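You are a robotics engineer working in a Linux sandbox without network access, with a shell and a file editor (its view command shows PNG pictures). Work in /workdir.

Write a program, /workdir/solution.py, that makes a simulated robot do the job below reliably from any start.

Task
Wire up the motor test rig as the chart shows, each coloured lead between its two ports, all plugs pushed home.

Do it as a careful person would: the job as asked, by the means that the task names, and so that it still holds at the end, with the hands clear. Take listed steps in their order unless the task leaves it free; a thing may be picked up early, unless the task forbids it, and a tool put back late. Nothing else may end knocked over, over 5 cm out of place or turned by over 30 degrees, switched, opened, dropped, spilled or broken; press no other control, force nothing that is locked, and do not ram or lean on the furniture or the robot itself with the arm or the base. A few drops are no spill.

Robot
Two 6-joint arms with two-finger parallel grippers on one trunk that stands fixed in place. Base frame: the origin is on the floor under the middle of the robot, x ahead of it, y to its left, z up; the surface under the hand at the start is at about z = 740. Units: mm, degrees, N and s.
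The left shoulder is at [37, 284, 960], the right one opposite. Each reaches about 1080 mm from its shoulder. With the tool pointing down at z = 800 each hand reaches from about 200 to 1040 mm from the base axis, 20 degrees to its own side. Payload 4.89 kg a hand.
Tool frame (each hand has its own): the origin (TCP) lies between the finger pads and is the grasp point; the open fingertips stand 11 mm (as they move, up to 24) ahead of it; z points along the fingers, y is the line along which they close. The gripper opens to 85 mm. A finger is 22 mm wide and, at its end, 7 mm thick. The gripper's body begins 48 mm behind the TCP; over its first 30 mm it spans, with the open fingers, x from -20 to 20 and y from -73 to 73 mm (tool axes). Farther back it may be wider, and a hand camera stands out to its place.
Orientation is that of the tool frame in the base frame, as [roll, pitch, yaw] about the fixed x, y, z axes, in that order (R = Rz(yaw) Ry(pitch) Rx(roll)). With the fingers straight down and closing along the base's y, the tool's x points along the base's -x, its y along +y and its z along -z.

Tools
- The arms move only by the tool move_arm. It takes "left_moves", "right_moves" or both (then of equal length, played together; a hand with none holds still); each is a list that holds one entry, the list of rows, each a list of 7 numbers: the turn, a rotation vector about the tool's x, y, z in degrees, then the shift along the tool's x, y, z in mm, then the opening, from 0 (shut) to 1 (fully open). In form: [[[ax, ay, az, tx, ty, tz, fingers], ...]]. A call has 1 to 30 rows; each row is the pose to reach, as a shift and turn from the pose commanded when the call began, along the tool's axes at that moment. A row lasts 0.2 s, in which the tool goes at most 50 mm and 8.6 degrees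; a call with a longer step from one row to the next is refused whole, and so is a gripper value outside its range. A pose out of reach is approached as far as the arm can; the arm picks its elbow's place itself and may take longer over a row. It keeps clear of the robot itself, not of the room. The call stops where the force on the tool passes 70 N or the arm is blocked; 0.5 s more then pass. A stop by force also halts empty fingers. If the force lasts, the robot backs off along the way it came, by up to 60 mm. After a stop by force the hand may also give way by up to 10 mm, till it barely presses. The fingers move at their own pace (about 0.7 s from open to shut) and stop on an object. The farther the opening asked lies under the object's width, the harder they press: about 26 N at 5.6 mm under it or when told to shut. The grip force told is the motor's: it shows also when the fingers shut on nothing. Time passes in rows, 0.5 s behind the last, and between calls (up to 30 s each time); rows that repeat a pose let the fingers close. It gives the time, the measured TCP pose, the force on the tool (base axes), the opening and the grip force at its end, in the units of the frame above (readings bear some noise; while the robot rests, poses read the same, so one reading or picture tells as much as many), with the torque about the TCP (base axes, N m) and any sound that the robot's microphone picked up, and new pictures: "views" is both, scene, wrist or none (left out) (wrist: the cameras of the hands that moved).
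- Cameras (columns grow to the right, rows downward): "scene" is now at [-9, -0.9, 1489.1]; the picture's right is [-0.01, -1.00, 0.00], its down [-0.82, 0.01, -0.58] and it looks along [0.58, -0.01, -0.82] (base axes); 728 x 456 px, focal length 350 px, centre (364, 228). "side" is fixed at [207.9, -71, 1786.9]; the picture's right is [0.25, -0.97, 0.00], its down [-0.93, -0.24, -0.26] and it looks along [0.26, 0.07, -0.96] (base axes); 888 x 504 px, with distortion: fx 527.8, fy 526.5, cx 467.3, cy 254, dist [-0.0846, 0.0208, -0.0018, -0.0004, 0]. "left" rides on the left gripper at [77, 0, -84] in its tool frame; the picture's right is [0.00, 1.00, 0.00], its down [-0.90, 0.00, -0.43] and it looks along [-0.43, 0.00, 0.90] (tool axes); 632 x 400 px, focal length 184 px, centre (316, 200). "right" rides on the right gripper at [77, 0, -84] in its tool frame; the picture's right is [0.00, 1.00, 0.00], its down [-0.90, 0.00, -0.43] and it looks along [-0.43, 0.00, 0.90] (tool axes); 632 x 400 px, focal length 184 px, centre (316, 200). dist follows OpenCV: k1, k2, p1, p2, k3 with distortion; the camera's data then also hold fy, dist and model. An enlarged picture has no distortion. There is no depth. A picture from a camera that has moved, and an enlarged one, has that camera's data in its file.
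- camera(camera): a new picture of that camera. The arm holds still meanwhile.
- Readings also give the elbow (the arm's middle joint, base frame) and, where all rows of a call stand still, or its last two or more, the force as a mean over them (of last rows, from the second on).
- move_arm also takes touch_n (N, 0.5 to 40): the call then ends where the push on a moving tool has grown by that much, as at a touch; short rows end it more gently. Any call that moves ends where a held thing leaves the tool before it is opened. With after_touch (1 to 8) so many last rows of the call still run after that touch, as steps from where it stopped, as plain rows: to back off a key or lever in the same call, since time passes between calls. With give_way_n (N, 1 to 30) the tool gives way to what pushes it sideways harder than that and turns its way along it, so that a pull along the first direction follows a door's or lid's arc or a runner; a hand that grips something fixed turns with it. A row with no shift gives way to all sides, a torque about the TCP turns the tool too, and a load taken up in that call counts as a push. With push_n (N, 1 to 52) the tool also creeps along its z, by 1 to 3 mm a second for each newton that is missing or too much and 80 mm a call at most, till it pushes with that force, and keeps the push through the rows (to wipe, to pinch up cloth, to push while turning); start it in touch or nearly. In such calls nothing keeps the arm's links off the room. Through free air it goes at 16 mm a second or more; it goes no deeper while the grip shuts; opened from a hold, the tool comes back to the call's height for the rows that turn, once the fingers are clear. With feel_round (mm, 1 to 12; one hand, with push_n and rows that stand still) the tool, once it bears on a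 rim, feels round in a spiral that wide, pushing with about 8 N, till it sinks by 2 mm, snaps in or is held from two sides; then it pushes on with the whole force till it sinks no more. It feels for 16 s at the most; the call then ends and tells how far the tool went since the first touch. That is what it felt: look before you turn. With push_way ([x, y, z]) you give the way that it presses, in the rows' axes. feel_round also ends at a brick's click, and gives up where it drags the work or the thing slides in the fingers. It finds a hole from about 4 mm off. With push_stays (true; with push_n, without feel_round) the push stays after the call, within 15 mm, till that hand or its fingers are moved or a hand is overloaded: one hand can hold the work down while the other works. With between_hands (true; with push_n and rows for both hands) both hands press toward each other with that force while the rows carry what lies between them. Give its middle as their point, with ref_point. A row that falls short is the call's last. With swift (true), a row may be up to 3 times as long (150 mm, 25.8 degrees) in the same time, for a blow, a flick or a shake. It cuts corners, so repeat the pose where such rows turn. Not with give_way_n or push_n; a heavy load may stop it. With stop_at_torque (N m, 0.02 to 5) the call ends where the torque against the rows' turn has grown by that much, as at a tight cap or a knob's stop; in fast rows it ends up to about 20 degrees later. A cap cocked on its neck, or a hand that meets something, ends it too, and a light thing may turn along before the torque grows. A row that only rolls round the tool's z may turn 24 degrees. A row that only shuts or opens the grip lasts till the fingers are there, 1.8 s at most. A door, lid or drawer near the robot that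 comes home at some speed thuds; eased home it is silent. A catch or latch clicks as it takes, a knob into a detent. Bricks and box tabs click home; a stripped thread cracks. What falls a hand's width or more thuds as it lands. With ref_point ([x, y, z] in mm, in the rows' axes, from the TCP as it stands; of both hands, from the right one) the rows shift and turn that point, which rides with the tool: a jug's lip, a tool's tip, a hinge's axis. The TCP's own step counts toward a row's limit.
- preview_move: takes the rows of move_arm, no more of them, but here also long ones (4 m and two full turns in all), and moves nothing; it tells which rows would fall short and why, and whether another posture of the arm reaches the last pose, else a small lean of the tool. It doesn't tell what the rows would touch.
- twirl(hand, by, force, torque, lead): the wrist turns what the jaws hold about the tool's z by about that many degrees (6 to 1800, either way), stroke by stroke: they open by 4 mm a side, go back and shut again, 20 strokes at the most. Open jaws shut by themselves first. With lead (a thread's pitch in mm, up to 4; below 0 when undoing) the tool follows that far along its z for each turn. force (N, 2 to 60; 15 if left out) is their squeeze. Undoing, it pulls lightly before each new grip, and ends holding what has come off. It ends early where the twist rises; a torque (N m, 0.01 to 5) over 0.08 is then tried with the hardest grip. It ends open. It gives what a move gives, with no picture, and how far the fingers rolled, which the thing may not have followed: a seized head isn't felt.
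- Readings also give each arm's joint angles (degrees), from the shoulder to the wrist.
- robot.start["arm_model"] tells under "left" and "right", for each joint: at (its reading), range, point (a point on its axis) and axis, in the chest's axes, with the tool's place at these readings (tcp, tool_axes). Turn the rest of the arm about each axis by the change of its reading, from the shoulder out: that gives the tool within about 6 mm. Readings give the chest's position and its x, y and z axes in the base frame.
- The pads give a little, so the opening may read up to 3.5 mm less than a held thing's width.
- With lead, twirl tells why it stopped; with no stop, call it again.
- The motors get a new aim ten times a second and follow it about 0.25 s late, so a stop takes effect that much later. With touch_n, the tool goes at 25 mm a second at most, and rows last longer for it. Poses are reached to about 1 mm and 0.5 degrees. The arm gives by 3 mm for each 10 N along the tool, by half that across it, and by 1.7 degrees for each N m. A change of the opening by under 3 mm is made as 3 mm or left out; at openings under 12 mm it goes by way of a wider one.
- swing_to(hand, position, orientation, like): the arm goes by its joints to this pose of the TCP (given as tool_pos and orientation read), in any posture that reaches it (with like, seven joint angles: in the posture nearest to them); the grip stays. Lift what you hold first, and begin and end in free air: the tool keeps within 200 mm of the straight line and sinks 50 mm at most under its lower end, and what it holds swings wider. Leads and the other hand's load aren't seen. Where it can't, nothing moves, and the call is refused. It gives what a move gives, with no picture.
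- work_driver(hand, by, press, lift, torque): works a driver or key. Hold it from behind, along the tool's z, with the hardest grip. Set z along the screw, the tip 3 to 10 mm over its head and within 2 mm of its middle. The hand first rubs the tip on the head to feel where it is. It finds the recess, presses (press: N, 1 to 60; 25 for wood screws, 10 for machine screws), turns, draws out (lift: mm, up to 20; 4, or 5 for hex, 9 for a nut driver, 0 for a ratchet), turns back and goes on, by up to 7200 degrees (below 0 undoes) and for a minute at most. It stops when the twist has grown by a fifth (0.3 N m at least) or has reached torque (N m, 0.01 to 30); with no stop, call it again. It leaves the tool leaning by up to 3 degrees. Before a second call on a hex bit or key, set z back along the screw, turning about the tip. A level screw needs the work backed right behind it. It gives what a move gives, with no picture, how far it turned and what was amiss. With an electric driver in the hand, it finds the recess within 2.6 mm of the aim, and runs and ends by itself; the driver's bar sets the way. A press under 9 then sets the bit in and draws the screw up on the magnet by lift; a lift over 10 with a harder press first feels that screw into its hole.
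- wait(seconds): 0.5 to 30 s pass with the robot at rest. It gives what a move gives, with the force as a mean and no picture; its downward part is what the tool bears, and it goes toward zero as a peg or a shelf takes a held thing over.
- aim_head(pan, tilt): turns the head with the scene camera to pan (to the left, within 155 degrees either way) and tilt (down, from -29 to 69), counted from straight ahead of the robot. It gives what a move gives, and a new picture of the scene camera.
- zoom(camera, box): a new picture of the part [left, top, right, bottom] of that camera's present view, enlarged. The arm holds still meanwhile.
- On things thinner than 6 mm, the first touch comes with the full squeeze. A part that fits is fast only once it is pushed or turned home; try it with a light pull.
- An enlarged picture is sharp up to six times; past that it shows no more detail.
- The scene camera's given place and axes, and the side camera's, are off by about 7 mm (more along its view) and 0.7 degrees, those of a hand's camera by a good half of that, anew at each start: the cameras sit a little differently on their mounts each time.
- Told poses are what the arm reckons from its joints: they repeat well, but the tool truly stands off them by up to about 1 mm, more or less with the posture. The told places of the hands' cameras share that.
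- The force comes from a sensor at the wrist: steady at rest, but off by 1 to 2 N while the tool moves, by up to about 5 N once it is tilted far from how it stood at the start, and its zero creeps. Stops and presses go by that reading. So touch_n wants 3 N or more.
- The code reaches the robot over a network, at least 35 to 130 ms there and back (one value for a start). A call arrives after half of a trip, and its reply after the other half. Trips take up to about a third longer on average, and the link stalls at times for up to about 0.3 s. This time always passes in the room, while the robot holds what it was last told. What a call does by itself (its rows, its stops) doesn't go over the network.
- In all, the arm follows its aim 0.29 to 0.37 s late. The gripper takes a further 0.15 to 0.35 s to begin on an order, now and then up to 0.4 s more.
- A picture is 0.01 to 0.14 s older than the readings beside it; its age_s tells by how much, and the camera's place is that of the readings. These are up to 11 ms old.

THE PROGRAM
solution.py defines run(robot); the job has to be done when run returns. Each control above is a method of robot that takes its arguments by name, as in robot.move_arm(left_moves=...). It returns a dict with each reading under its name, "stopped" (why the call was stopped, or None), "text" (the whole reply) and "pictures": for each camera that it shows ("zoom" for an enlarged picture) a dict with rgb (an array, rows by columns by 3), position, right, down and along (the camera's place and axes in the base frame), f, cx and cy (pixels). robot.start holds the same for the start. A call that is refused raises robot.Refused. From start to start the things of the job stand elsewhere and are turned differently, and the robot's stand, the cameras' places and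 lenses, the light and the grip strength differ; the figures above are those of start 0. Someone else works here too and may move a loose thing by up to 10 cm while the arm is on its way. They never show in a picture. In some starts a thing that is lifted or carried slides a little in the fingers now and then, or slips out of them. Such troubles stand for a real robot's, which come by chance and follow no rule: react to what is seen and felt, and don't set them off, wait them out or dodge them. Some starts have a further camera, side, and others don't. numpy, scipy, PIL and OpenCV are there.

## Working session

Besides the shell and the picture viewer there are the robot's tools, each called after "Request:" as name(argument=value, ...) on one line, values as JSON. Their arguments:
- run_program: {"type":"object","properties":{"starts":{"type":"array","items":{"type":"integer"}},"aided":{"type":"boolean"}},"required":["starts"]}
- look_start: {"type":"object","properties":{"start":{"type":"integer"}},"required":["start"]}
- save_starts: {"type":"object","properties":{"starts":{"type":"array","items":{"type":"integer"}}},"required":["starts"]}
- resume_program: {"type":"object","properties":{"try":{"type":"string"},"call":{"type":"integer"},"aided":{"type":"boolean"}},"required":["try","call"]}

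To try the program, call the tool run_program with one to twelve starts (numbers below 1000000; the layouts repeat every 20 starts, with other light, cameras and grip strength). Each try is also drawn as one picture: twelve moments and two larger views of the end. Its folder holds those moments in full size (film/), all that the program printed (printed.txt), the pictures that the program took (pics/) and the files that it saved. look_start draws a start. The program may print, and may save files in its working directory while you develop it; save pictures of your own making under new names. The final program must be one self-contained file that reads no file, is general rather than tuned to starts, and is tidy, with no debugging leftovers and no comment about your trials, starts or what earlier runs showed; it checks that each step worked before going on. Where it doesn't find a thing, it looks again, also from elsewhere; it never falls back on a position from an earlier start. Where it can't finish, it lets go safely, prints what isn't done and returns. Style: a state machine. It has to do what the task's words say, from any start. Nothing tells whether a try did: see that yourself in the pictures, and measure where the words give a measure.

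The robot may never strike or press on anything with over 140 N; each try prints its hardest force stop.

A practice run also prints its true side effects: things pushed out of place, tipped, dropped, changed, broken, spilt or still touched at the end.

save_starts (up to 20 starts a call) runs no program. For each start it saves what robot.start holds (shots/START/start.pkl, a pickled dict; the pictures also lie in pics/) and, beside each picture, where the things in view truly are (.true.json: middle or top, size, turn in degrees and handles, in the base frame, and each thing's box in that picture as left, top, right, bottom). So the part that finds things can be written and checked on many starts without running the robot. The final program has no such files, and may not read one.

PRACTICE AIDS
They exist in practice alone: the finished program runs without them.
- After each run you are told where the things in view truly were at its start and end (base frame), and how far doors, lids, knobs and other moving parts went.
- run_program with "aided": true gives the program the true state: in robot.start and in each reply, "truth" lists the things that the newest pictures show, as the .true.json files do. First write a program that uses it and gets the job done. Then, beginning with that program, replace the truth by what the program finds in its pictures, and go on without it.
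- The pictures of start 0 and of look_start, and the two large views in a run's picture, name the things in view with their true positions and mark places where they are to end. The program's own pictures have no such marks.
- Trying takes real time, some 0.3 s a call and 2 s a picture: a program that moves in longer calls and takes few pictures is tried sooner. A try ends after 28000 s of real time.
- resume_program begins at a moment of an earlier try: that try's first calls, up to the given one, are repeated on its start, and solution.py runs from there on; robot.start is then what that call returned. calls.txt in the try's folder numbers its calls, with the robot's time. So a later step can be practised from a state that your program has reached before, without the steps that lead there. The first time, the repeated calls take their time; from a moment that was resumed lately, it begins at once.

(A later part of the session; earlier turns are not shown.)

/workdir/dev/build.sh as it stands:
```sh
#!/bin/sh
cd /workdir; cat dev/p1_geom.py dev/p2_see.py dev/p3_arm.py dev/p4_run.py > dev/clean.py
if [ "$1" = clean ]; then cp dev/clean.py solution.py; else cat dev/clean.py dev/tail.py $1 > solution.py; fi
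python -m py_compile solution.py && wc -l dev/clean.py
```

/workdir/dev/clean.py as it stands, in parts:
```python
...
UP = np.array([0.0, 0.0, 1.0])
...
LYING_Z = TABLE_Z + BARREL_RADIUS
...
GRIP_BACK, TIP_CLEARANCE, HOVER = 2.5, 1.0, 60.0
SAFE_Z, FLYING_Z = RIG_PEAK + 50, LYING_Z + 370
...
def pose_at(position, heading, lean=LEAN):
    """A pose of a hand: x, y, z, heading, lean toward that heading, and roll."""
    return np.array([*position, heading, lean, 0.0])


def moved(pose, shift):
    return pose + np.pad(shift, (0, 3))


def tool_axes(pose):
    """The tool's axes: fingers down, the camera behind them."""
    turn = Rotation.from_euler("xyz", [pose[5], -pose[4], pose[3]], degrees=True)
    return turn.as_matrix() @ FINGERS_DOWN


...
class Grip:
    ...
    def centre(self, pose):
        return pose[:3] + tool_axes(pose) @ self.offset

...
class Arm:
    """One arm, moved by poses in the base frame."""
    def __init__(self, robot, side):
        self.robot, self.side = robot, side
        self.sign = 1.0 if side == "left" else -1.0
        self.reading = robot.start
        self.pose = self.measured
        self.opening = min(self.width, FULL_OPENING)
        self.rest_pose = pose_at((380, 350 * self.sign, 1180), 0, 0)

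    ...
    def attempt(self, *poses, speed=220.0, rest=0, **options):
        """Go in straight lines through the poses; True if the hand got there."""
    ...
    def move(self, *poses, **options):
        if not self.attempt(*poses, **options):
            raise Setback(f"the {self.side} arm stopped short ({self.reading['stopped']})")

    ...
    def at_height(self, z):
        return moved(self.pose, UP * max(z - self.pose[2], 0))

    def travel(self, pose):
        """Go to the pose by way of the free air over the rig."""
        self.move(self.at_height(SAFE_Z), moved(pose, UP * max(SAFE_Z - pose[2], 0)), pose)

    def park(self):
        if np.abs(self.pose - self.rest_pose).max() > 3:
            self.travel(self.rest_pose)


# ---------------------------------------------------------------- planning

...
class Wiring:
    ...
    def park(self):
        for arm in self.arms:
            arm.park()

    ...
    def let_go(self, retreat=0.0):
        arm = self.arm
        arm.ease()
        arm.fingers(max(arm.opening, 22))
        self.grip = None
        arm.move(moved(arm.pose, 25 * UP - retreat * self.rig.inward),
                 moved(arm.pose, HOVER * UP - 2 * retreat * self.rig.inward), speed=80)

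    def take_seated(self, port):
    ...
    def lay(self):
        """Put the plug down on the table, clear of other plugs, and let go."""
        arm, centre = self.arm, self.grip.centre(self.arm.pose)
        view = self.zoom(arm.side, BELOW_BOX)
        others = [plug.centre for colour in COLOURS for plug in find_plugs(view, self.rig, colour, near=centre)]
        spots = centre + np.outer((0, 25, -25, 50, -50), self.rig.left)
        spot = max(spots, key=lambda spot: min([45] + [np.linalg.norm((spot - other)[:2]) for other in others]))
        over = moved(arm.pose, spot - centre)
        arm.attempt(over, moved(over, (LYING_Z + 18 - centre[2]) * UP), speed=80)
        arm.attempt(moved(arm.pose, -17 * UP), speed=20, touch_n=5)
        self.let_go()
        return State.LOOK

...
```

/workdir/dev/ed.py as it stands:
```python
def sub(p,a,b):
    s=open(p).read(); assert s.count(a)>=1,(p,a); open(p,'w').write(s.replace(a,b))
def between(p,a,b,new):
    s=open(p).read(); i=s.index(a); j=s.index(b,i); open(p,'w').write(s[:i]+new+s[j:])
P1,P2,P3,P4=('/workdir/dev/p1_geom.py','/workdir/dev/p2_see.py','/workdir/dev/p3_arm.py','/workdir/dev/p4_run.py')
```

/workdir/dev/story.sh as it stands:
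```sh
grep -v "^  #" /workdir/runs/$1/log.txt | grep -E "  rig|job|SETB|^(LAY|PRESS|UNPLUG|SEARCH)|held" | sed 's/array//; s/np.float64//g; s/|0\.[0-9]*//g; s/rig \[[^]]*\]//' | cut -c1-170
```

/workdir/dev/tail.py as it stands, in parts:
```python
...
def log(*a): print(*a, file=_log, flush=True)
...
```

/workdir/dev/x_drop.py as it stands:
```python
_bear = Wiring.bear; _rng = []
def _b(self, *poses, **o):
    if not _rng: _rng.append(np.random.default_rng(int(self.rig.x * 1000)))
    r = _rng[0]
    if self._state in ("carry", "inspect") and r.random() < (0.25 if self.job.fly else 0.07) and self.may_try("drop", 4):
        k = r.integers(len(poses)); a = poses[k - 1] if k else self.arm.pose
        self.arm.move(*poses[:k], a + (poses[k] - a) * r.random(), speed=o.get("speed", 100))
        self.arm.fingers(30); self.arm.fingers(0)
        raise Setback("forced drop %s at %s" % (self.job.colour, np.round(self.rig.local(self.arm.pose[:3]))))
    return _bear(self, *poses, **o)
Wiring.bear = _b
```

```bash
cd /workdir && python - <<'E'
exec(open('dev/ed.py').read())
sub(P3,"self.rest_pose = pose_at((380, 350 * self.sign, 1180), 0, 0)","self.rest_pose = pose_at((350, 350 * self.sign, 1450), 0, 0)")
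sub(P3,'''    def park(self):
        if np.abs(self.pose - self.rest_pose).max() > 3:
            self.travel(self.rest_pose)
''','''    def park(self):
        """Go out of the head camera's view, high enough for the other arm to pass under."""
        if np.abs(self.pose - self.rest_pose).max() > 3:
            self.attempt(self.at_height(SAFE_Z))
            self.move(self.rest_pose)
''')
sub(P4,'''        arm.move(moved(arm.pose, 25 * UP - retreat * self.rig.inward),
                 moved(arm.pose, HOVER * UP - 2 * retreat * self.rig.inward), speed=80)
''','''        arm.attempt(moved(arm.pose, 25 * UP - retreat * self.rig.inward),
                    moved(arm.pose, HOVER * UP - 2 * retreat * self.rig.inward), speed=80)
''')
sub(P4,'''        over = moved(arm.pose, spot - centre)
        arm.attempt(over, moved(over, (LYING_Z + 18 - centre[2]) * UP), speed=80)
''','''        arm.attempt(moved(arm.pose, spot - centre), speed=80)
        arm.move(moved(arm.pose, (LYING_Z + 18 - centre[2]) * UP), speed=80)
''')
E
sh dev/build.sh dev/x_drop.py; cat dev/sum.py
```

```text
1229 dev/clean.py
# end state from the truth of the last picture (aided runs)
exec(open('/workdir/dev/lib.py').read())
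CH={'yellow':(0,2),'red':(1,4),'green':(3,6),'blue':(5,8),'white':(7,9)}
for d in sys.argv[1:]:
    p=pickle.load(open(f'/workdir/runs/{d}/pics.pkl','rb'))[-1]; rig=Rig(*p['rig']); out={}
    for t in p['truth']:
        if t['name'].endswith('plug'):
            s,dd,z=rig.local(np.array(t['centre'])); k=min(CH[t['name'].split()[0]],key=lambda k:abs(PORT_S[k]-s))
            out[k]=f"{s-PORT_S[k]:.0f},{dd:.1f},{z:.0f},{t['tilt']}"
    print(d,*[out.get(k) for k in range(10)])
```

Request:
run_program(starts=[45,46,41,43,44,47,48,50,51,54], aided=true)

```text
start 45: the program ran to its end; ended at 765 s after 442 calls; force stops 0; side effects: none; picture: runs/024_start45/film.png
truly, at the start (base frame, mm): yellow test lead middle [518.0, -171.0, 743.0]; yellow plug middle [602.0, -112.0, 747.0], turned -69.0 degrees; yellow plug middle [620.0, -159.0, 747.0], turned -69.0 degrees; red test lead middle [446.0, 159.0, 743.0]; red plug middle [542.0, 194.0, 747.0], turned -84.0 degrees; red plug middle [548.0, 144.0, 747.0], turned -84.0 degrees; green test lead middle [575.0, -314.0, 743.0]; green plug middle [658.0, -254.0, 747.0], turned -69.0 degrees; green plug middle [676.0, -301.0, 747.0], turned -69.0 degrees; blue test lead middle [541.0, 107.0, 743.0]; blue plug middle [646.0, 104.0, 747.0], turned -114.0 degrees; blue plug middle [625.0, 58.0, 747.0], turned -114.0 degrees; white test lead middle [547.0, -41.0, 743.0]; white plug middle [642.0, -1.0, 747.0], turned -82.0 degrees; white plug middle [649.0, -51.0, 747.0], turned -82.0 degrees; motor test rig middle [781.0, -6.0, 830.0], turned -81.0 degrees
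truly, at the end (base frame, mm): yellow test lead middle [597.0, 118.0, 770.0]; yellow plug middle [698.0, 92.0, 782.0], turned 139.0 degrees; yellow plug middle [684.0, 181.0, 782.0], turned 102.0 degrees; red test lead middle [611.0, 55.0, 762.0]; red plug middle [690.0, 141.0, 782.0], turned -81.0 degrees; red plug middle [712.0, 3.0, 782.0], turned -81.0 degrees; green test lead middle [626.0, -34.0, 761.0]; green plug middle [704.0, 53.0, 782.0], turned -81.0 degrees; green plug middle [726.0, -86.0, 782.0], turned -81.0 degrees; blue test lead middle [642.0, -128.0, 761.0]; blue plug middle [718.0, -36.0, 782.0], turned -81.0 degrees; blue plug middle [740.0, -174.0, 782.0], turned -81.0 degrees; white test lead middle [648.0, -191.0, 760.0]; white plug middle [732.0, -125.0, 782.0], turned -81.0 degrees; white plug middle [746.0, -214.0, 782.0], turned -81.0 degrees
CARRY: forced drop yellow at [-128.  138.  779.]
CARRY: forced drop yellow at [-124.  142.  981.]
CARRY: forced drop yellow at [  27.  111. 1138.]
INSPECT: forced drop white at [-150.  121.  846.]
GRASP: the fingers shut to 0.0 mm, not on the plug
GRASP: the fingers shut to 0.0 mm, not on the plug
GRASP: the yellow plug does not lie as it was seen
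GRASP: the yellow plug does not lie as it was seen
All five leads are wired and pushed home.

start 46: the program ran to its end; ended at 1213 s after 704 calls; force stops 0; side effects: none; picture: runs/024_start46/film.png
truly, at the start (base frame, mm): yellow test lead middle [385.0, -170.0, 743.0]; yellow plug middle [483.0, -138.0, 747.0], turned -86.0 degrees; yellow plug middle [486.0, -188.0, 747.0], turned -86.0 degrees; red test lead middle [382.0, 52.0, 745.0]; red plug middle [444.0, 133.0, 747.0], turned -50.0 degrees; red plug middle [472.0, 100.0, 747.0], turned -49.0 degrees; green test lead middle [417.0, -358.0, 743.0]; green plug middle [483.0, -279.0, 747.0], turned -54.0 degrees; green plug middle [512.0, -320.0, 747.0], turned -54.0 degrees; blue test lead middle [344.0, 27.0, 744.0]; blue plug middle [444.0, 52.0, 747.0], turned -88.0 degrees; blue plug middle [441.0, -13.0, 747.0], turned -101.0 degrees; white test lead middle [394.0, -61.0, 743.0]; white plug middle [494.0, -39.0, 747.0], turned -92.0 degrees; white plug middle [492.0, -89.0, 747.0], turned -92.0 degrees; motor test rig middle [634.0, -40.0, 830.0], turned -84.0 degrees
truly, at the end (base frame, mm): yellow test lead middle [459.0, 87.0, 766.0]; yellow plug middle [556.0, 62.0, 782.0], turned 96.0 degrees; yellow plug middle [546.0, 151.0, 782.0], turned 96.0 degrees; red test lead middle [258.0, 288.0, 747.0]; red plug middle [336.0, 341.0, 747.0], turned -79.0 degrees; red plug middle [323.0, 303.0, 750.0], turned 96.0 degrees; green test lead middle [478.0, -60.0, 761.0]; green plug middle [560.0, 22.0, 782.0], turned -84.0 degrees; green plug middle [575.0, -117.0, 782.0], turned -84.0 degrees; blue test lead middle [498.0, -146.0, 772.0]; blue plug middle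 [585.0, -207.0, 782.0], turned -84.0 degrees; blue plug middle [570.0, -68.0, 782.0], turned -83.0 degrees; white test lead middle [499.0, -189.0, 772.0]; white plug middle [580.0, -157.0, 782.0], turned -130.0 degrees; white plug middle [589.0, -246.0, 782.0], turned 95.0 degrees
CARRY: forced drop yellow at [  64.  113. 1138.]
CARRY: forced drop white at [  17.  112. 1137.]
CARRY: forced drop white at [-149.  119.  860.]
CARRY: forced drop white at [ -76.  117. 1136.]
INSPECT: the white plug sits askew in the fingers
GRASP: the blue plug does not lie as it was seen
GRASP: the blue plug does not lie as it was seen
GRASP: the blue plug does not lie as it was seen
GRASP: the left arm stopped short (None)
GRASP: the left arm stopped short (None)
GRASP: the left arm stopped short (None)
GRASP: the left arm stopped short (None)
GRASP: the left arm stopped short (None)
GRASP: the left arm stopped short (None)
GRASP: the left arm stopped short (None)
GRASP: the left arm stopped short (None)
GRASP: the left arm stopped short (None)
GRASP: the left arm stopped short (None)
GRASP: the left arm stopped short (None)
GRASP: the left arm stopped short (None)
GRASP: the left arm stopped short (None)
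GRASP: the left arm stopped short (None)
GRASP: the left arm stopped short (None)
GRASP: the left arm stopped short (None)
GRASP: the left arm stopped short (None)
GRASP: the left arm stopped short (None)
GRASP: the left arm stopped short (None)
GRASP: the left arm stopped short (None)
GRASP: the left arm stopped short (None)
GRASP: the left arm stopped short (None)
GRASP: the left arm stopped short (None)
GRASP: the left arm stopped short (None)
GRASP: the left arm stopped short (None)
Not done: the red lead.

start 41: the program ran to its end; ended at 740 s after 421 calls; force stops 0; side effects: none; picture: runs/024_start41/film.png
truly, at the start (base frame, mm): yellow test lead middle [445.0, -106.0, 743.0]; yellow plug middle [540.0, -69.0, 747.0], turned -82.0 degrees; yellow plug middle [547.0, -118.0, 747.0], turned -83.0 degrees; red test lead middle [469.0, 298.0, 743.0]; red plug middle [569.0, 320.0, 747.0], turned -92.0 degrees; red plug middle [567.0, 270.0, 747.0], turned -92.0 degrees; green test lead middle [429.0, -232.0, 743.0]; green plug middle [507.0, -165.0, 747.0], turned -64.0 degrees; green plug middle [529.0, -210.0, 747.0], turned -64.0 degrees; blue test lead middle [470.0, 168.0, 743.0]; blue plug middle [569.0, 190.0, 747.0], turned -92.0 degrees; blue plug middle [568.0, 140.0, 747.0], turned -92.0 degrees; white test lead middle [449.0, 52.0, 743.0]; white plug middle [550.0, 66.0, 747.0], turned -97.0 degrees; white plug middle [544.0, 16.0, 747.0], turned -97.0 degrees; motor test rig middle [694.0, 4.0, 830.0], turned -90.0 degrees
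truly, at the end (base frame, mm): yellow test lead middle [533.0, 146.0, 771.0]; yellow plug middle [627.0, 204.0, 782.0], turned -90.0 degrees; yellow plug middle [627.0, 114.0, 782.0], turned 90.0 degrees; red test lead middle [536.0, 90.0, 761.0]; red plug middle [627.0, 163.0, 782.0], turned -90.0 degrees; red plug middle [627.0, 24.0, 782.0], turned -90.0 degrees; green test lead middle [537.0, -2.0, 760.0]; green plug middle [627.0, 73.0, 782.0], turned -90.0 degrees; green plug middle [627.0, -66.0, 782.0], turned -90.0 degrees; blue test lead middle [537.0, -90.0, 761.0]; blue plug middle [627.0, -17.0, 782.0], turned -90.0 degrees; blue plug middle [628.0, -156.0, 782.0], turned -90.0 degrees; white test lead middle [540.0, -149.0, 762.0]; white plug middle [627.0, -196.0, 782.0], turned -90.0 degrees; white plug middle [627.0, -106.0, 782.0], turned -90.0 degrees
CARRY: forced drop yellow at [ 439.  107. 1136.]
CARRY: forced drop green at [  -3.  105. 1137.]
INSPECT: forced drop white at [-150.  119.  856.]
CARRY: forced drop white at [-135.  152.  772.]
GRASP: the fingers shut to 3.2 mm, not on the plug
INSERT: the red plug did not snap home
CARRY: the left arm stopped short (stopped in row 5 (left hand): the held thing left the tool; the commanded pose is now the measured one)
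GRASP: the fingers came down on something
All five leads are wired and pushed home.

start 43: the program ran to its end; ended at 628 s after 357 calls; force stops 0; side effects: none; picture: runs/024_start43/film.png
truly, at the start (base frame, mm): yellow test lead middle [501.0, -223.0, 743.0]; yellow plug middle [584.0, -163.0, 747.0], turned -68.0 degrees; yellow plug middle [602.0, -209.0, 747.0], turned -68.0 degrees; red test lead middle [369.0, 107.0, 742.0]; red plug middle [472.0, 109.0, 747.0], turned -103.0 degrees; red plug middle [460.0, 60.0, 747.0], turned -103.0 degrees; green test lead middle [532.0, -317.0, 743.0]; green plug middle [633.0, -303.0, 747.0], turned -96.0 degrees; green plug middle [628.0, -353.0, 747.0], turned -96.0 degrees; blue test lead middle [494.0, 30.0, 743.0]; blue plug middle [586.0, 79.0, 747.0], turned -83.0 degrees; blue plug middle [593.0, 29.0, 747.0], turned -83.0 degrees; white test lead middle [478.0, -85.0, 743.0]; white plug middle [574.0, -48.0, 747.0], turned -83.0 degrees; white plug middle [580.0, -98.0, 747.0], turned -83.0 degrees; motor test rig middle [731.0, -56.0, 830.0], turned -81.0 degrees
truly, at the end (base frame, mm): yellow test lead middle [547.0, 68.0, 762.0]; yellow plug middle [634.0, 131.0, 782.0], turned -81.0 degrees; yellow plug middle [648.0, 42.0, 782.0], turned -81.0 degrees; red test lead middle [561.0, 6.0, 762.0]; red plug middle [640.0, 92.0, 782.0], turned -81.0 degrees; red plug middle [662.0, -46.0, 782.0], turned -81.0 degrees; green test lead middle [577.0, -85.0, 761.0]; green plug middle [654.0, 3.0, 782.0], turned -81.0 degrees; green plug middle [676.0, -135.0, 782.0], turned -81.0 degrees; blue test lead middle [591.0, -177.0, 762.0]; blue plug middle [668.0,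 -86.0, 782.0], turned -81.0 degrees; blue plug middle [690.0, -224.0, 782.0], turned -81.0 degrees; white test lead middle [597.0, -238.0, 760.0]; white plug middle [682.0, -175.0, 782.0], turned -81.0 degrees; white plug middle [696.0, -264.0, 782.0], turned -81.0 degrees
CARRY: forced drop yellow at [-133.  121.  952.]
CARRY: forced drop white at [ -58.  118. 1137.]
CARRY: the right arm stopped short (stopped in row 5 (right hand): the held thing left the tool; the commanded pose is now the measured one)
CARRY: forced drop blue at [  6. 145. 768.]
CARRY: forced drop blue at [-40.  73. 827.]
All five leads are wired and pushed home.

start 44: the program ran to its end; ended at 617 s after 357 calls; force stops 0; side effects: none; picture: runs/024_start44/film.png
truly, at the start (base frame, mm): yellow test lead middle [437.0, -98.0, 743.0]; yellow plug middle [532.0, -59.0, 747.0], turned -82.0 degrees; yellow plug middle [539.0, -109.0, 747.0], turned -82.0 degrees; red test lead middle [379.0, 247.0, 743.0]; red plug middle [481.0, 246.0, 747.0], turned -105.0 degrees; red plug middle [468.0, 197.0, 747.0], turned -105.0 degrees; green test lead middle [453.0, -234.0, 743.0]; green plug middle [549.0, -198.0, 747.0], turned -83.0 degrees; green plug middle [554.0, -247.0, 747.0], turned -83.0 degrees; blue test lead middle [420.0, 126.0, 743.0]; blue plug middle [521.0, 144.0, 747.0], turned -94.0 degrees; blue plug middle [517.0, 94.0, 747.0], turned -94.0 degrees; white test lead middle [428.0, 51.0, 743.0]; white plug middle [530.0, 47.0, 747.0], turned -107.0 degrees; white plug middle [516.0, -1.0, 747.0], turned -107.0 degrees; motor test rig middle [681.0, 44.0, 830.0], turned -81.0 degrees
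truly, at the end (base frame, mm): yellow test lead middle [498.0, 165.0, 761.0]; yellow plug middle [584.0, 231.0, 782.0], turned -81.0 degrees; yellow plug middle [598.0, 142.0, 782.0], turned -81.0 degrees; red test lead middle [511.0, 106.0, 762.0]; red plug middle [590.0, 191.0, 782.0], turned -81.0 degrees; red plug middle [612.0, 53.0, 782.0], turned -81.0 degrees; green test lead middle [526.0, 16.0, 760.0]; green plug middle [604.0, 103.0, 782.0], turned -81.0 degrees; green plug middle [626.0, -36.0, 782.0], turned -81.0 degrees; blue test lead middle [544.0, -65.0, 769.0]; blue plug middle [640.0, -124.0, 782.0], turned -81.0 degrees; blue plug middle [618.0, 14.0, 782.0], turned 86.0 degrees; white test lead middle [547.0, -141.0, 761.0]; white plug middle [632.0, -75.0, 782.0], turned -81.0 degrees; white plug middle [646.0, -164.0, 782.0], turned -81.0 degrees
CARRY: forced drop yellow at [-129.  133.  906.]
CARRY: forced drop yellow at [   7.  111. 1138.]
CARRY: forced drop yellow at [ 11. 113. 781.]
INSPECT: forced drop blue at [-109.  119.  848.]
All five leads are wired and pushed home.

start 47: the program ran to its end; ended at 598 s after 350 calls; force stops 0; side effects: none; picture: runs/024_start47/film.png
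truly, at the start (base frame, mm): yellow test lead middle [520.0, -80.0, 743.0]; yellow plug middle [614.0, -40.0, 747.0], turned -81.0 degrees; yellow plug middle [622.0, -89.0, 747.0], turned -81.0 degrees; red test lead middle [546.0, 338.0, 743.0]; red plug middle [649.0, 332.0, 747.0], turned -107.0 degrees; red plug middle [634.0, 284.0, 747.0], turned -107.0 degrees; green test lead middle [571.0, -192.0, 743.0]; green plug middle [673.0, -188.0, 747.0], turned -102.0 degrees; green plug middle [663.0, -237.0, 747.0], turned -102.0 degrees; blue test lead middle [544.0, 189.0, 743.0]; blue plug middle [646.0, 199.0, 747.0], turned -99.0 degrees; blue plug middle [638.0, 150.0, 747.0], turned -99.0 degrees; white test lead middle [544.0, 29.0, 743.0]; white plug middle [637.0, 71.0, 747.0], turned -80.0 degrees; white plug middle [646.0, 22.0, 747.0], turned -80.0 degrees; motor test rig middle [781.0, 44.0, 830.0], turned -81.0 degrees
truly, at the end (base frame, mm): yellow test lead middle [604.0, 171.0, 762.0]; yellow plug middle [698.0, 142.0, 782.0], turned -81.0 degrees; yellow plug middle [684.0, 231.0, 782.0], turned -81.0 degrees; red test lead middle [612.0, 104.0, 761.0]; red plug middle [690.0, 191.0, 782.0], turned -81.0 degrees; red plug middle [712.0, 53.0, 782.0], turned -81.0 degrees; green test lead middle [626.0, 16.0, 760.0]; green plug middle [704.0, 103.0, 782.0], turned -81.0 degrees; green plug middle [726.0, -36.0, 782.0], turned -81.0 degrees; blue test lead middle [641.0, -74.0, 760.0]; blue plug middle [718.0, 14.0, 782.0], turned -81.0 degrees; blue plug middle [740.0, -124.0, 782.0], turned -81.0 degrees; white test lead middle [648.0, -142.0, 760.0]; white plug middle [732.0, -75.0, 782.0], turned -81.0 degrees; white plug middle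 [746.0, -164.0, 782.0], turned -81.0 degrees
CARRY: forced drop yellow at [ 239.  110. 1136.]
CARRY: forced drop white at [-54. 133. 857.]
CARRY: forced drop white at [-52. 118. 857.]
INSPECT: forced drop blue at [-109.  128.  828.]
All five leads are wired and pushed home.

start 48: the program ran to its end; ended at 608 s after 360 calls; force stops 0; side effects: none; picture: runs/024_start48/film.png
truly, at the start (base frame, mm): yellow test lead middle [455.0, -112.0, 743.0]; yellow plug middle [538.0, -52.0, 747.0], turned -68.0 degrees; yellow plug middle [556.0, -98.0, 747.0], turned -68.0 degrees; red test lead middle [395.0, 279.0, 743.0]; red plug middle [498.0, 271.0, 747.0], turned -109.0 degrees; red plug middle [481.0, 223.0, 747.0], turned -109.0 degrees; green test lead middle [528.0, -299.0, 743.0]; green plug middle [595.0, -222.0, 747.0], turned -55.0 degrees; green plug middle [623.0, -263.0, 747.0], turned -55.0 degrees; blue test lead middle [396.0, 93.0, 743.0]; blue plug middle [484.0, 145.0, 747.0], turned -73.0 degrees; blue plug middle [498.0, 97.0, 747.0], turned -73.0 degrees; white test lead middle [456.0, -28.0, 743.0]; white plug middle [529.0, 43.0, 747.0], turned -60.0 degrees; white plug middle [554.0, 0.0, 747.0], turned -60.0 degrees; motor test rig middle [684.0, 56.0, 830.0], turned -85.0 degrees
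truly, at the end (base frame, mm): yellow test lead middle [511.0, 190.0, 762.0]; yellow plug middle [601.0, 250.0, 782.0], turned -85.0 degrees; yellow plug middle [608.0, 160.0, 782.0], turned -85.0 degrees; red test lead middle [519.0, 131.0, 762.0]; red plug middle [604.0, 210.0, 782.0], turned -85.0 degrees; red plug middle [616.0, 71.0, 782.0], turned -86.0 degrees; green test lead middle [528.0, 38.0, 761.0]; green plug middle [612.0, 120.0, 782.0], turned -85.0 degrees; green plug middle [623.0, -19.0, 782.0], turned -85.0 degrees; blue test lead middle [535.0, -49.0, 761.0]; blue plug middle [619.0, 31.0, 782.0], turned -85.0 degrees; blue plug middle [631.0, -109.0, 782.0], turned -85.0 degrees; white test lead middle [538.0, -119.0, 760.0]; white plug middle [627.0, -59.0, 782.0], turned -85.0 degrees; white plug middle [634.0, -149.0, 782.0], turned -85.0 degrees
CARRY: forced drop yellow at [ 231.  108. 1136.]
CARRY: forced drop white at [-50.  89. 771.]
CARRY: forced drop white at [-42. 140. 821.]
CARRY: forced drop white at [-135.  117.  905.]
GRASP: the fingers came down on something
All five leads are wired and pushed home.

start 50: the program ran to its end; ended at 550 s after 322 calls; force stops 0; side effects: none; picture: runs/024_start50/film.png
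truly, at the start (base frame, mm): yellow test lead middle [511.0, -144.0, 743.0]; yellow plug middle [609.0, -111.0, 747.0], turned -85.0 degrees; yellow plug middle [613.0, -161.0, 747.0], turned -85.0 degrees; red test lead middle [498.0, 245.0, 743.0]; red plug middle [599.0, 265.0, 747.0], turned -93.0 degrees; red plug middle [596.0, 215.0, 747.0], turned -93.0 degrees; green test lead middle [504.0, -305.0, 743.0]; green plug middle [568.0, -225.0, 747.0], turned -53.0 degrees; green plug middle [598.0, -265.0, 747.0], turned -53.0 degrees; blue test lead middle [488.0, 49.0, 743.0]; blue plug middle [575.0, 102.0, 747.0], turned -73.0 degrees; blue plug middle [590.0, 54.0, 747.0], turned -73.0 degrees; white test lead middle [477.0, -30.0, 743.0]; white plug middle [573.0, 6.0, 747.0], turned -84.0 degrees; white plug middle [578.0, -44.0, 747.0], turned -84.0 degrees; motor test rig middle [731.0, -6.0, 830.0], turned -81.0 degrees
truly, at the end (base frame, mm): yellow test lead middle [548.0, 115.0, 761.0]; yellow plug middle [634.0, 181.0, 782.0], turned -81.0 degrees; yellow plug middle [648.0, 92.0, 782.0], turned -81.0 degrees; red test lead middle [562.0, 54.0, 761.0]; red plug middle [640.0, 142.0, 782.0], turned -81.0 degrees; red plug middle [662.0, 4.0, 782.0], turned -81.0 degrees; green test lead middle [576.0, -34.0, 760.0]; green plug middle [654.0, 53.0, 782.0], turned -81.0 degrees; green plug middle [676.0, -85.0, 782.0], turned -81.0 degrees; blue test lead middle [590.0, -122.0, 761.0]; blue plug middle [668.0, -36.0, 782.0], turned -81.0 degrees; blue plug middle [690.0, -174.0, 782.0], turned -81.0 degrees; white test lead middle [598.0, -191.0, 760.0]; white plug middle [682.0, -125.0, 782.0], turned -81.0 degrees; white plug middle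 [696.0, -214.0, 782.0], turned -81.0 degrees
CARRY: forced drop yellow at [-133.   98.  794.]
CARRY: forced drop yellow at [-134.  112.  974.]
CARRY: forced drop yellow at [379. 108. 945.]
CARRY: forced drop green at [-238.  129. 1015.]
All five leads are wired and pushed home.

start 51: the program ran to its end; ended at 596 s after 334 calls; force stops 0; side effects: none; picture: runs/024_start51/film.png
truly, at the start (base frame, mm): yellow test lead middle [411.0, -67.0, 743.0]; yellow plug middle [513.0, -55.0, 747.0], turned -97.0 degrees; yellow plug middle [506.0, -105.0, 747.0], turned -97.0 degrees; red test lead middle [337.0, 211.0, 743.0]; red plug middle [437.0, 234.0, 747.0], turned -91.0 degrees; red plug middle [437.0, 184.0, 747.0], turned -91.0 degrees; green test lead middle [484.0, -261.0, 743.0]; green plug middle [570.0, -207.0, 747.0], turned -72.0 degrees; green plug middle [586.0, -255.0, 747.0], turned -72.0 degrees; blue test lead middle [399.0, 88.0, 743.0]; blue plug middle [489.0, 135.0, 747.0], turned -77.0 degrees; blue plug middle [501.0, 86.0, 747.0], turned -77.0 degrees; white test lead middle [408.0, 0.0, 743.0]; white plug middle [507.0, 28.0, 747.0], turned -88.0 degrees; white plug middle [508.0, -22.0, 747.0], turned -88.0 degrees; motor test rig middle [683.0, 61.0, 830.0], turned -83.0 degrees
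truly, at the end (base frame, mm): yellow test lead middle [503.0, 193.0, 767.0]; yellow plug middle [603.0, 162.0, 782.0], turned 97.0 degrees; yellow plug middle [592.0, 251.0, 782.0], turned 98.0 degrees; red test lead middle [515.0, 128.0, 762.0]; red plug middle [597.0, 211.0, 782.0], turned -83.0 degrees; red plug middle [614.0, 73.0, 782.0], turned -83.0 degrees; green test lead middle [528.0, 36.0, 761.0]; green plug middle [608.0, 122.0, 782.0], turned -83.0 degrees; green plug middle [625.0, -17.0, 782.0], turned -83.0 degrees; blue test lead middle [538.0, -52.0, 760.0]; blue plug middle [619.0, 33.0, 782.0], turned -83.0 degrees; blue plug middle [636.0, -106.0, 782.0], turned -83.0 degrees; white test lead middle [544.0, -121.0, 760.0]; white plug middle [630.0, -56.0, 782.0], turned -83.0 degrees; white plug middle [641.0, -146.0, 782.0], turned -83.0 degrees
CARRY: forced drop yellow at [-141.  115. 1121.]
CARRY: forced drop yellow at [-157.  214.  782.]
CARRY: forced drop yellow at [-126.  112. 1136.]
CARRY: forced drop blue at [-26. 161. 790.]
GRASP: the fingers came down on something
All five leads are wired and pushed home.

start 54: the program ran to its end; ended at 770 s after 460 calls; force stops 0; side effects: none; picture: runs/024_start54/film.png
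truly, at the start (base frame, mm): yellow test lead middle [532.0, -67.0, 743.0]; yellow plug middle [632.0, -75.0, 747.0], turned -109.0 degrees; yellow plug middle [625.0, -111.0, 747.0], turned -103.0 degrees; red test lead middle [481.0, 235.0, 743.0]; red plug middle [565.0, 295.0, 747.0], turned -69.0 degrees; red plug middle [583.0, 248.0, 747.0], turned -69.0 degrees; green test lead middle [468.0, -198.0, 743.0]; green plug middle [565.0, -163.0, 747.0], turned -84.0 degrees; green plug middle [569.0, -213.0, 747.0], turned -84.0 degrees; blue test lead middle [525.0, 79.0, 743.0]; blue plug middle [610.0, 137.0, 747.0], turned -70.0 degrees; blue plug middle [627.0, 90.0, 747.0], turned -70.0 degrees; white test lead middle [520.0, 4.0, 743.0]; white plug middle [619.0, 28.0, 747.0], turned -89.0 degrees; white plug middle [619.0, -7.0, 747.0], turned -82.0 degrees
truly, at the end (base frame, mm): yellow test lead middle [650.0, 191.0, 782.0]; yellow plug middle [691.0, 130.0, 782.0], turned 88.0 degrees; yellow plug middle [694.0, 220.0, 782.0], turned -92.0 degrees; red test lead middle [599.0, 110.0, 760.0]; red plug middle [692.0, 180.0, 782.0], turned -92.0 degrees; red plug middle [688.0, 40.0, 782.0], turned -92.0 degrees; green test lead middle [597.0, 19.0, 760.0]; green plug middle [690.0, 90.0, 782.0], turned -92.0 degrees; green plug middle [685.0, -50.0, 782.0], turned -92.0 degrees; blue test lead middle [594.0, -72.0, 760.0]; blue plug middle [687.0, 0.0, 782.0], turned -92.0 degrees; blue plug middle [682.0, -140.0, 782.0], turned -92.0 degrees; white test lead middle [589.0, -138.0, 759.0]; white plug middle [684.0, -90.0, 782.0], turned -92.0 degrees; white plug middle [681.0, -180.0, 782.0], turned -92.0 degrees
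CARRY: forced drop yellow at [ 120.  112. 1138.]
CARRY: forced drop white at [ -38.  113. 1137.]
CARRY: forced drop blue at [ 64.  95. 873.]
CARRY: forced drop green at [343. 118. 925.]
GRASP: the fingers came down on something
GRASP: the yellow plug does not lie as it was seen
GRASP: the fingers shut to 0.0 mm, not on the plug
GRASP: the fingers came down on something
All five leads are wired and pushed home.
```

```bash
cd /workdir; sh dev/story.sh 024_start46 | head -90; n=$(grep -n -m1 "left arm stopped short" runs/024_start46/log.txt | cut -d: -f1); sed -n "$((n-14)),$((n+22))p" runs/024_start46/log.txt | cut -c1-250
```

```text
    r(191,117,33) r(155,93,34) g(-266,99,29) g(-223,123,28) b(49,136,-17) b(113,126,-4) y(-81,109,-2) y(-131,111,-3) w(18,86,-8) w(-32,93,-8)
   job yellow None ((300.0), (100.0)) fly [-131.   111.   746.5]
SETBACK forced drop yellow at [  64.  113. 1138.]
    r(156,93,34) r(191,118,33) g(-266,99,29) g(-223,123,28) b(36,141,-28) b(113,126,-4) y(6,178,97) y(54,126,109) w(17,86,-6) w(-32,93,-7)
   job white 9 None fly [ 16.8  86.2 746.5]
SETBACK forced drop white at [  17.  112. 1137.]
    r(163,99,42) r(190,115,32) g(-266,99,29) g(-223,123,28) b(114,133,-7) b(49,148,-19) y(-19,51,-91) w(10,121,-97) w(37,206,-105)
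   job white 9 None fly [ 36.8 206.  746.5]
SETBACK forced drop white at [-149.  119.  860.]
    r(189,115,32) r(163,99,42) g(-266,99,29) g(-223,123,29) b(113,128,-6) b(45,138,-21) y(-19,50,-88) y(15,147,-126) w(-76,124,30) w(-139,102,28)
   job white 9 None fly [-139.1  102.5  746.5]
SETBACK forced drop white at [ -76.  117. 1136.]
    r(189,115,32) r(163,99,42) g(-266,99,29) g(-223,123,28) b(113,128,-6) b(46,138,-20) y(15,146,-126) y(-19,50,-88) w(-47,149,47) w(-79,153,9)
   job white 9 None  [-47.4 149.2 746.5]
   held [ 0.5  0.8 18.2] 4.0 score 0.75
SETBACK the white plug sits askew in the fingers
LAY
    r(189,115,32) r(163,99,42) g(-266,99,28) g(-223,123,28) b(113,128,-6) b(46,138,-20) y(-20,50,-88) y(15,147,-126) w(-137,157,-59) w(-70,130,2)
   job white 9 None fly [-136.9  157.5  746.5]
   held [-3.4  1.  24.3] 24.0 score 0.82
    r(189,115,32) r(163,99,42) g(-266,99,29) g(-223,123,29) b(113,128,-6) b(45,138,-21) y(15,147,-126) y(-19,50,-88) w(-117,97,57)
   job white 7 None  [-116.6   97.   746.5]
   held [-2.7  1.3 21.9] 14.5 score 0.65
    r(189,115,32) r(163,99,42) g(-266,99,28) g(-223,123,29) b(113,128,-6) b(46,138,-20) y(-19,50,-88) y(15,147,-126)
   job red None ((220.0), (100.0)) fly [162.8  98.6 746.5]
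LAY
    r(151,91,-45) r(218,89,12) g(-266,99,29) g(-223,123,29) b(222,195,-143) y(4,148,-118) y(-24,52,-99)
   job red None ((400.0), (100.0)) fly [151.3  90.9 746.5]
LAY
    r(491,164,44) r(475,96,-4) g(-266,99,29) g(-223,123,29) b(387,90,-5) b(351,111,-50) y(4,148,-117) y(-23,53,-100)
   job yellow None ((220.0), (160.0)) fly [  3.6 148.2 746.5]
LAY
    r(491,164,44) r(475,96,-4) g(-266,99,29) g(-223,123,29) b(387,89,-5) b(351,111,-50) y(319,204,37) y(218,157,10)
   job blue 8 None fly [351.1 111.  746.5]
   held [-4.5  0.8 20.8] 20.0 score 0.79
    r(411,204,5) r(377,219,-5) g(-266,99,29) g(-223,123,29) b(-111,47,29) y(319,204,37) y(218,157,10)
   job blue 5 None  [-111.    47.1  746.5]
SETBACK the blue plug does not lie as it was seen
    r(411,204,5) r(377,219,-5) g(-266,99,28) g(-223,123,29) b(-111,47,29) y(319,204,37) y(217,157,9)
   job blue 5 None  [-111.    47.   746.5]
SETBACK the blue plug does not lie as it was seen
    r(412,204,5) r(377,219,-6) g(-266,99,29) g(-223,123,29) b(-111,47,29) y(319,204,37) y(218,157,10)
   job blue None None  None
SEARCH
SETBACK the blue plug does not lie as it was seen
    r(412,203,5) r(377,219,-5) g(-266,99,28) g(-223,123,29) b(-111,47,29) y(319,204,37) y(218,157,10)
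   job blue None None  None
SEARCH
UNPLUG
   held [-3.1  1.  19.5] 16.0 score 0.88
    r(412,204,5) r(377,219,-5) g(-223,123,29) g(-266,99,28) b(-104,47,36) y(319,204,37) y(218,157,10)
   job blue None None  None
SEARCH
UNPLUG
   held [-3.5  1.  19.9] 15.0 score 0.77
    r(412,204,5) r(377,219,-5) g(-266,99,28) g(-223,123,29) b(-115,40,27) y(319,204,37) y(218,157,10)
   job blue None None  None
SEARCH
UNPLUG
   held [-3.   1.  19.7] 15.5 score 0.67
    r(412,204,5) r(377,219,-6) g(-266,99,28) g(-223,123,28) y(319,204,37) y(218,157,10)
   job blue None None  None
SEARCH
LAY
    r(412,204,5) r(377,219,-5) g(-266,99,29) g(-223,124,28) b(-19,132,25) b(-168,25,-9) y(319,204,37) y(218,157,10)
   job blue 5 None  [-19.  131.6 746.5]
   held [-2.8  1.  22.9] 14.5 score 0.79
    r(411,203,5) r(377,218,-5) g(-266,99,28) g(-223,123,28) y(217,157,10) y(319,203,37)
   job green 6 None fly [-266.4   98.9  746.5]
   held [-3.7  1.2 21.6] 14.5 score 0.85
    r(412,203,6) r(377,218,-5) g(99,79,53) y(217,157,10) y(319,203,38)
   job green 3 None  [ 99.4  78.7 746.5]
   held [-3.6  0.3 21.7] 14.5 score 0.80
    r(412,204,5) r(377,219,-6) y(319,204,37) y(217,158,10)
   job red 4 None fly [377.  218.7 746.5]
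SETBACK the left arm stopped short (None)
    r(412,204,5) r(377,219,-5) g(65,26,8) g(-75,25,-6) y(319,204,37) y(218,157,10)
   job red 4 None fly [377.2 218.8 746.5]
SETBACK the left arm stopped short (None)
    r(411,203,5) r(377,218,-5) y(319,203,37) y(217,157,9)
   job red 4 None fly [377.2 218.4 746.5]
SETBACK the left arm stopped short (None)
    r(411,203,5) r(377,218,-5) g(65,26,8) y(319,203,37) y(218,157,10)
   job red 4 None fly [377.2 218.4 746.5]
SETBACK the left arm stopped short (None)
    r(411,203,5) r(377,219,-5) y(217,157,10) y(319,204,37)
   job red 4 None fly [377.  218.5 746.5]
SETBACK the left arm stopped short (None)
    r(411,203,5) r(377,219,-5) y(218,157,10) y(319,203,37)
   job red 4 None fly [377.3 218.5 746.5]
  #478 t=832.6 l n=3  [ 69.7  31.9 970.5] F [-0.1, 0.2, -0.1] w 22.5 0.0  
  #479 t=836.2 l n=14  [ 415.5  187.2 1450.2] F [0.4, 0.6, -0.3] w 22.5 0.0  
  #480 zoom scene
   rig [580. -46.   6.] r(412,204,5|0.98) r(377,219,-6|0.96) y(319,204,37|0.95) y(217,158,10|0.94)
CHECK
  #481 zoom scene
   seats -3.0|0.00 -3.0|0.00 -3.0|0.00 -1.2|0.99 -3.0|0.00 -1.0|1.00 -1.2|0.99 0.2|0.92 -1.0|1.00 0.5|0.89
PLAN
   grasp? (26, array([ 0., 15.]), '', 0.0, 0.98)
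   grasp? (26, array([ 0., 15.]), '', 0.0, 0.96)
   job red 4 None fly [377.  218.7 746.5]
GRASP
   grasp? (26, array([ 0., 15.]), '', 0.0, 0.96)
  #482 t=841.2 l n=16  [377.5 227.3 883.9] F [0.1, 0.4, 0.4] w 26.5 0.1  
SETBACK the left arm stopped short (None)
RECOVER
  #483 t=842.7 l n=4  [377.6 227.5 883.7] F [-0.3, 0.5, 0.4] w 26.5 0.0  
  #484 t=844.4 l n=5  [377.3 228.3 942.9] F [-0.2, 0.1, -0.4] w 26.5 0.0  
LOOK
  #485 t=845.2 l n=1  [377.5 228.5 969.9] F [0.0, 0.3, -0.3] w 26.5 0.0  
  #486 t=848.3 l n=11  [ 417.3  188.3 1449.5] F [-0.3, 0.2, 0.0] w 26.5 0.0  
  #487 zoom scene
   rig [580. -46.   6.] r(412,204,5|0.98) r(377,219,-5|0.95) g(65,26,8|0.62) g(-75,25,-6|0.62) y(319,204,37|0.95) y(218,157,10|0.94)
CHECK
  #488 zoom scene
   seats -3.0|0.00 -3.0|0.00 -3.0|0.00 -1.2|0.99 -3.0|0.00 -1.2|1.00 -1.0|0.98 0.2|0.93 -1.0|1.00 0.5|0.90
PLAN
   grasp? (26, array([ 0., 15.]), '', 0.0, 0.98)
   grasp? (26, array([ 0., 15.]), '', 0.0, 0.95)
   job red 4 None fly [377.2 218.8 746.5]
GRASP
   grasp? (26, array([ 0., 15.]), '', 0.0, 0.95)
  #489 t=853.3 l n=16  [376.6 228.  882.1] F [-0.2, 0.4, -0.1] w 26.5 0.0  
SETBACK the left arm stopped short (None)
RECOVER
  #490 t=854.8 l n=4  [376.6 228.2 882. ] F [-0.1, 0.6, 0.0] w 26.5 0.1  
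  #491 t=856.5 l n=5  [376.5 228.3 941.5] F [-0.2, 0.4, -0.6] w 26.5 0.0  
```

View /workdir/runs/024_start46/film.png

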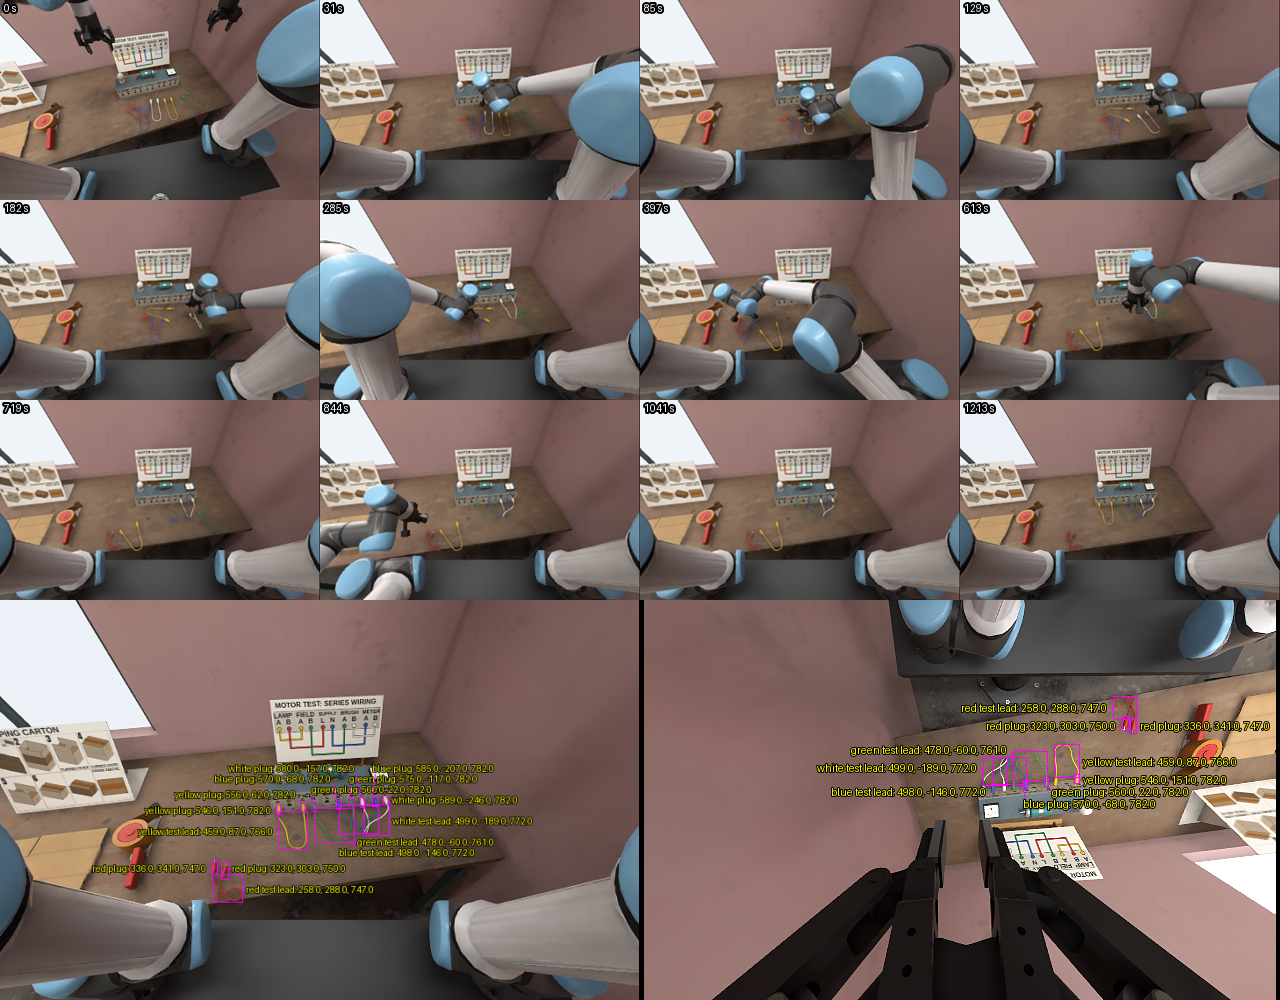

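```bash
cd /workdir && cat > dev/x_park.py <<'E'
import re
def run(robot):
    L, R = Arm(robot, "left"), Arm(robot, "right")
    L.park(); R.park()
    def pv(W, *poses):
        axes = tool_axes(W.pose)
        rows = [[*Rotation.from_matrix(axes.T @ tool_axes(pose)).as_rotvec(degrees=True), *axes.T @ (pose[:3] - W.pose[:3]), 1] for pose in poses]
        return robot.preview_move(**{W.side + "_moves": [np.array(rows).tolist()]})
    for W in (L, R):
        for p, h in (((500, 0, 767), 0), ((330, 320, 767), 0), ((380, 320, 767), 0), ((420, 320, 767), 0), ((380, 320, 767), 100), ((380, 320, 767), -100), ((500, 0, 767), 120), ((500, 0, 767), -120), ((650, 420, 767), 0), ((330, 0, 767), 0)):
            pose = pose_at(p, h)
            r = pv(W, moved(pose, 200 * UP), pose)
            log(W.side, p, h, {k: v for k, v in r.items() if k not in ("truth", "pictures", "text")})
    log(r["text"][:300])
E
sh dev/build.sh dev/x_park.py
```

```text
1229 dev/clean.py
```

Request:
run_program(starts=[46], aided=true)

```text
start 46: the program ran to its end; ended at 9 s after 24 calls; force stops 0; side effects: none; picture: runs/025_start46/film.png
truly, at the start (base frame, mm): yellow test lead middle [385.0, -170.0, 743.0]; yellow plug middle [483.0, -138.0, 747.0], turned -86.0 degrees; yellow plug middle [486.0, -188.0, 747.0], turned -86.0 degrees; red test lead middle [382.0, 52.0, 745.0]; red plug middle [444.0, 133.0, 747.0], turned -50.0 degrees; red plug middle [472.0, 100.0, 747.0], turned -49.0 degrees; green test lead middle [417.0, -358.0, 743.0]; green plug middle [483.0, -279.0, 747.0], turned -54.0 degrees; green plug middle [512.0, -320.0, 747.0], turned -54.0 degrees; blue test lead middle [344.0, 27.0, 744.0]; blue plug middle [444.0, 52.0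, 747.0], turned -88.0 degrees; blue plug middle [441.0, -13.0, 747.0], turned -101.0 degrees; white test lead middle [394.0, -61.0, 743.0]; white plug middle [494.0, -39.0, 747.0], turned -92.0 degrees; white plug middle [492.0, -89.0, 747.0], turned -92.0 degrees; motor test rig middle [634.0, -40.0, 830.0], turned -84.0 degrees
truly, at the end (base frame, mm): yellow test lead middle [385.0, -170.0, 743.0]; yellow plug middle [483.0, -138.0, 747.0], turned -86.0 degrees; yellow plug middle [486.0, -188.0, 747.0], turned -86.0 degrees; red test lead middle [382.0, 52.0, 745.0]; red plug middle [444.0, 133.0, 747.0], turned -50.0 degrees; red plug middle [472.0, 100.0, 747.0], turned -49.0 degrees; green test lead middle [417.0, -358.0, 743.0]; green plug middle [483.0, -279.0, 747.0], turned -54.0 degrees; green plug middle [512.0, -320.0, 747.0], turned -54.0 degrees; blue test lead middle [344.0, 27.0, 744.0]; blue plug middle [444.0, 52.0, 747.0], turned -88.0 degrees; blue plug middle [441.0, -13.0, 747.0], turned -101.0 degrees; white test lead middle [394.0, -61.0, 743.0]; white plug middle [494.0, -39.0, 747.0], turned -92.0 degrees; white plug middle [492.0, -89.0, 747.0], turned -92.0 degrees
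```

```bash
cd /workdir && cut -c1-260 runs/025_start46/log.txt; cat runs/025_start46/printed.txt; cat runs/025_start46/calls.txt | tail -5 | cut -c1-150
```

```text
left (500, 0, 767) 0 {'stopped': None, 'every row is in reach': ''}
left (330, 320, 767) 0 {'stopped': None, 'left hand would fall short': "row 2 (row 2: the arm would meet the robot's body; short by 110.0 mm and 0.0 degrees; another posture of the arm reaches the last pose)"}
left (380, 320, 767) 0 {'stopped': None, 'left hand would fall short': "row 2 (row 2: the arm would meet the robot's body; short by 31.0 mm and 0.0 degrees; no clear posture reaches the last pose from here; it does with the tool turned by [-10.0, 11.0, -3.0] d
left (420, 320, 767) 0 {'stopped': None, 'every row is in reach': ''}
left (380, 320, 767) 100 {'stopped': None, 'every row is in reach': ''}
left (380, 320, 767) -100 {'stopped': None, 'every row is in reach': ''}
left (500, 0, 767) 120 {'stopped': None, 'every row is in reach': ''}
left (500, 0, 767) -120 {'stopped': None, 'every row is in reach': ''}
left (650, 420, 767) 0 {'stopped': None, 'every row is in reach': ''}
left (330, 0, 767) 0 {'stopped': None, 'every row is in reach': ''}
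right (500, 0, 767) 0 {'stopped': None, 'every row is in reach': ''}
right (330, 320, 767) 0 {'stopped': None, 'every row is in reach': ''}
right (380, 320, 767) 0 {'stopped': None, 'every row is in reach': ''}
right (420, 320, 767) 0 {'stopped': None, 'every row is in reach': ''}
right (380, 320, 767) 100 {'stopped': None, 'every row is in reach': ''}
right (380, 320, 767) -100 {'stopped': None, 'every row is in reach': ''}
right (500, 0, 767) 120 {'stopped': None, 'every row is in reach': ''}
right (500, 0, 767) -120 {'stopped': None, 'every row is in reach': ''}
right (650, 420, 767) 0 {'stopped': None, 'right hand would fall short': 'row 1, 2 (row 1: joint 3 at its end (1 is at the shoulder); short by 152.0 mm and 2.0 degrees; no clear posture reaches the last pose from here)'}
right (330, 0, 767) 0 {'stopped': None, 'every row is in reach': ''}
every row is in reach
20 9.0 s preview_move
21 9.1 s preview_move
22 9.2 s preview_move
23 9.3 s preview_move
24 9.4 s preview_move
```

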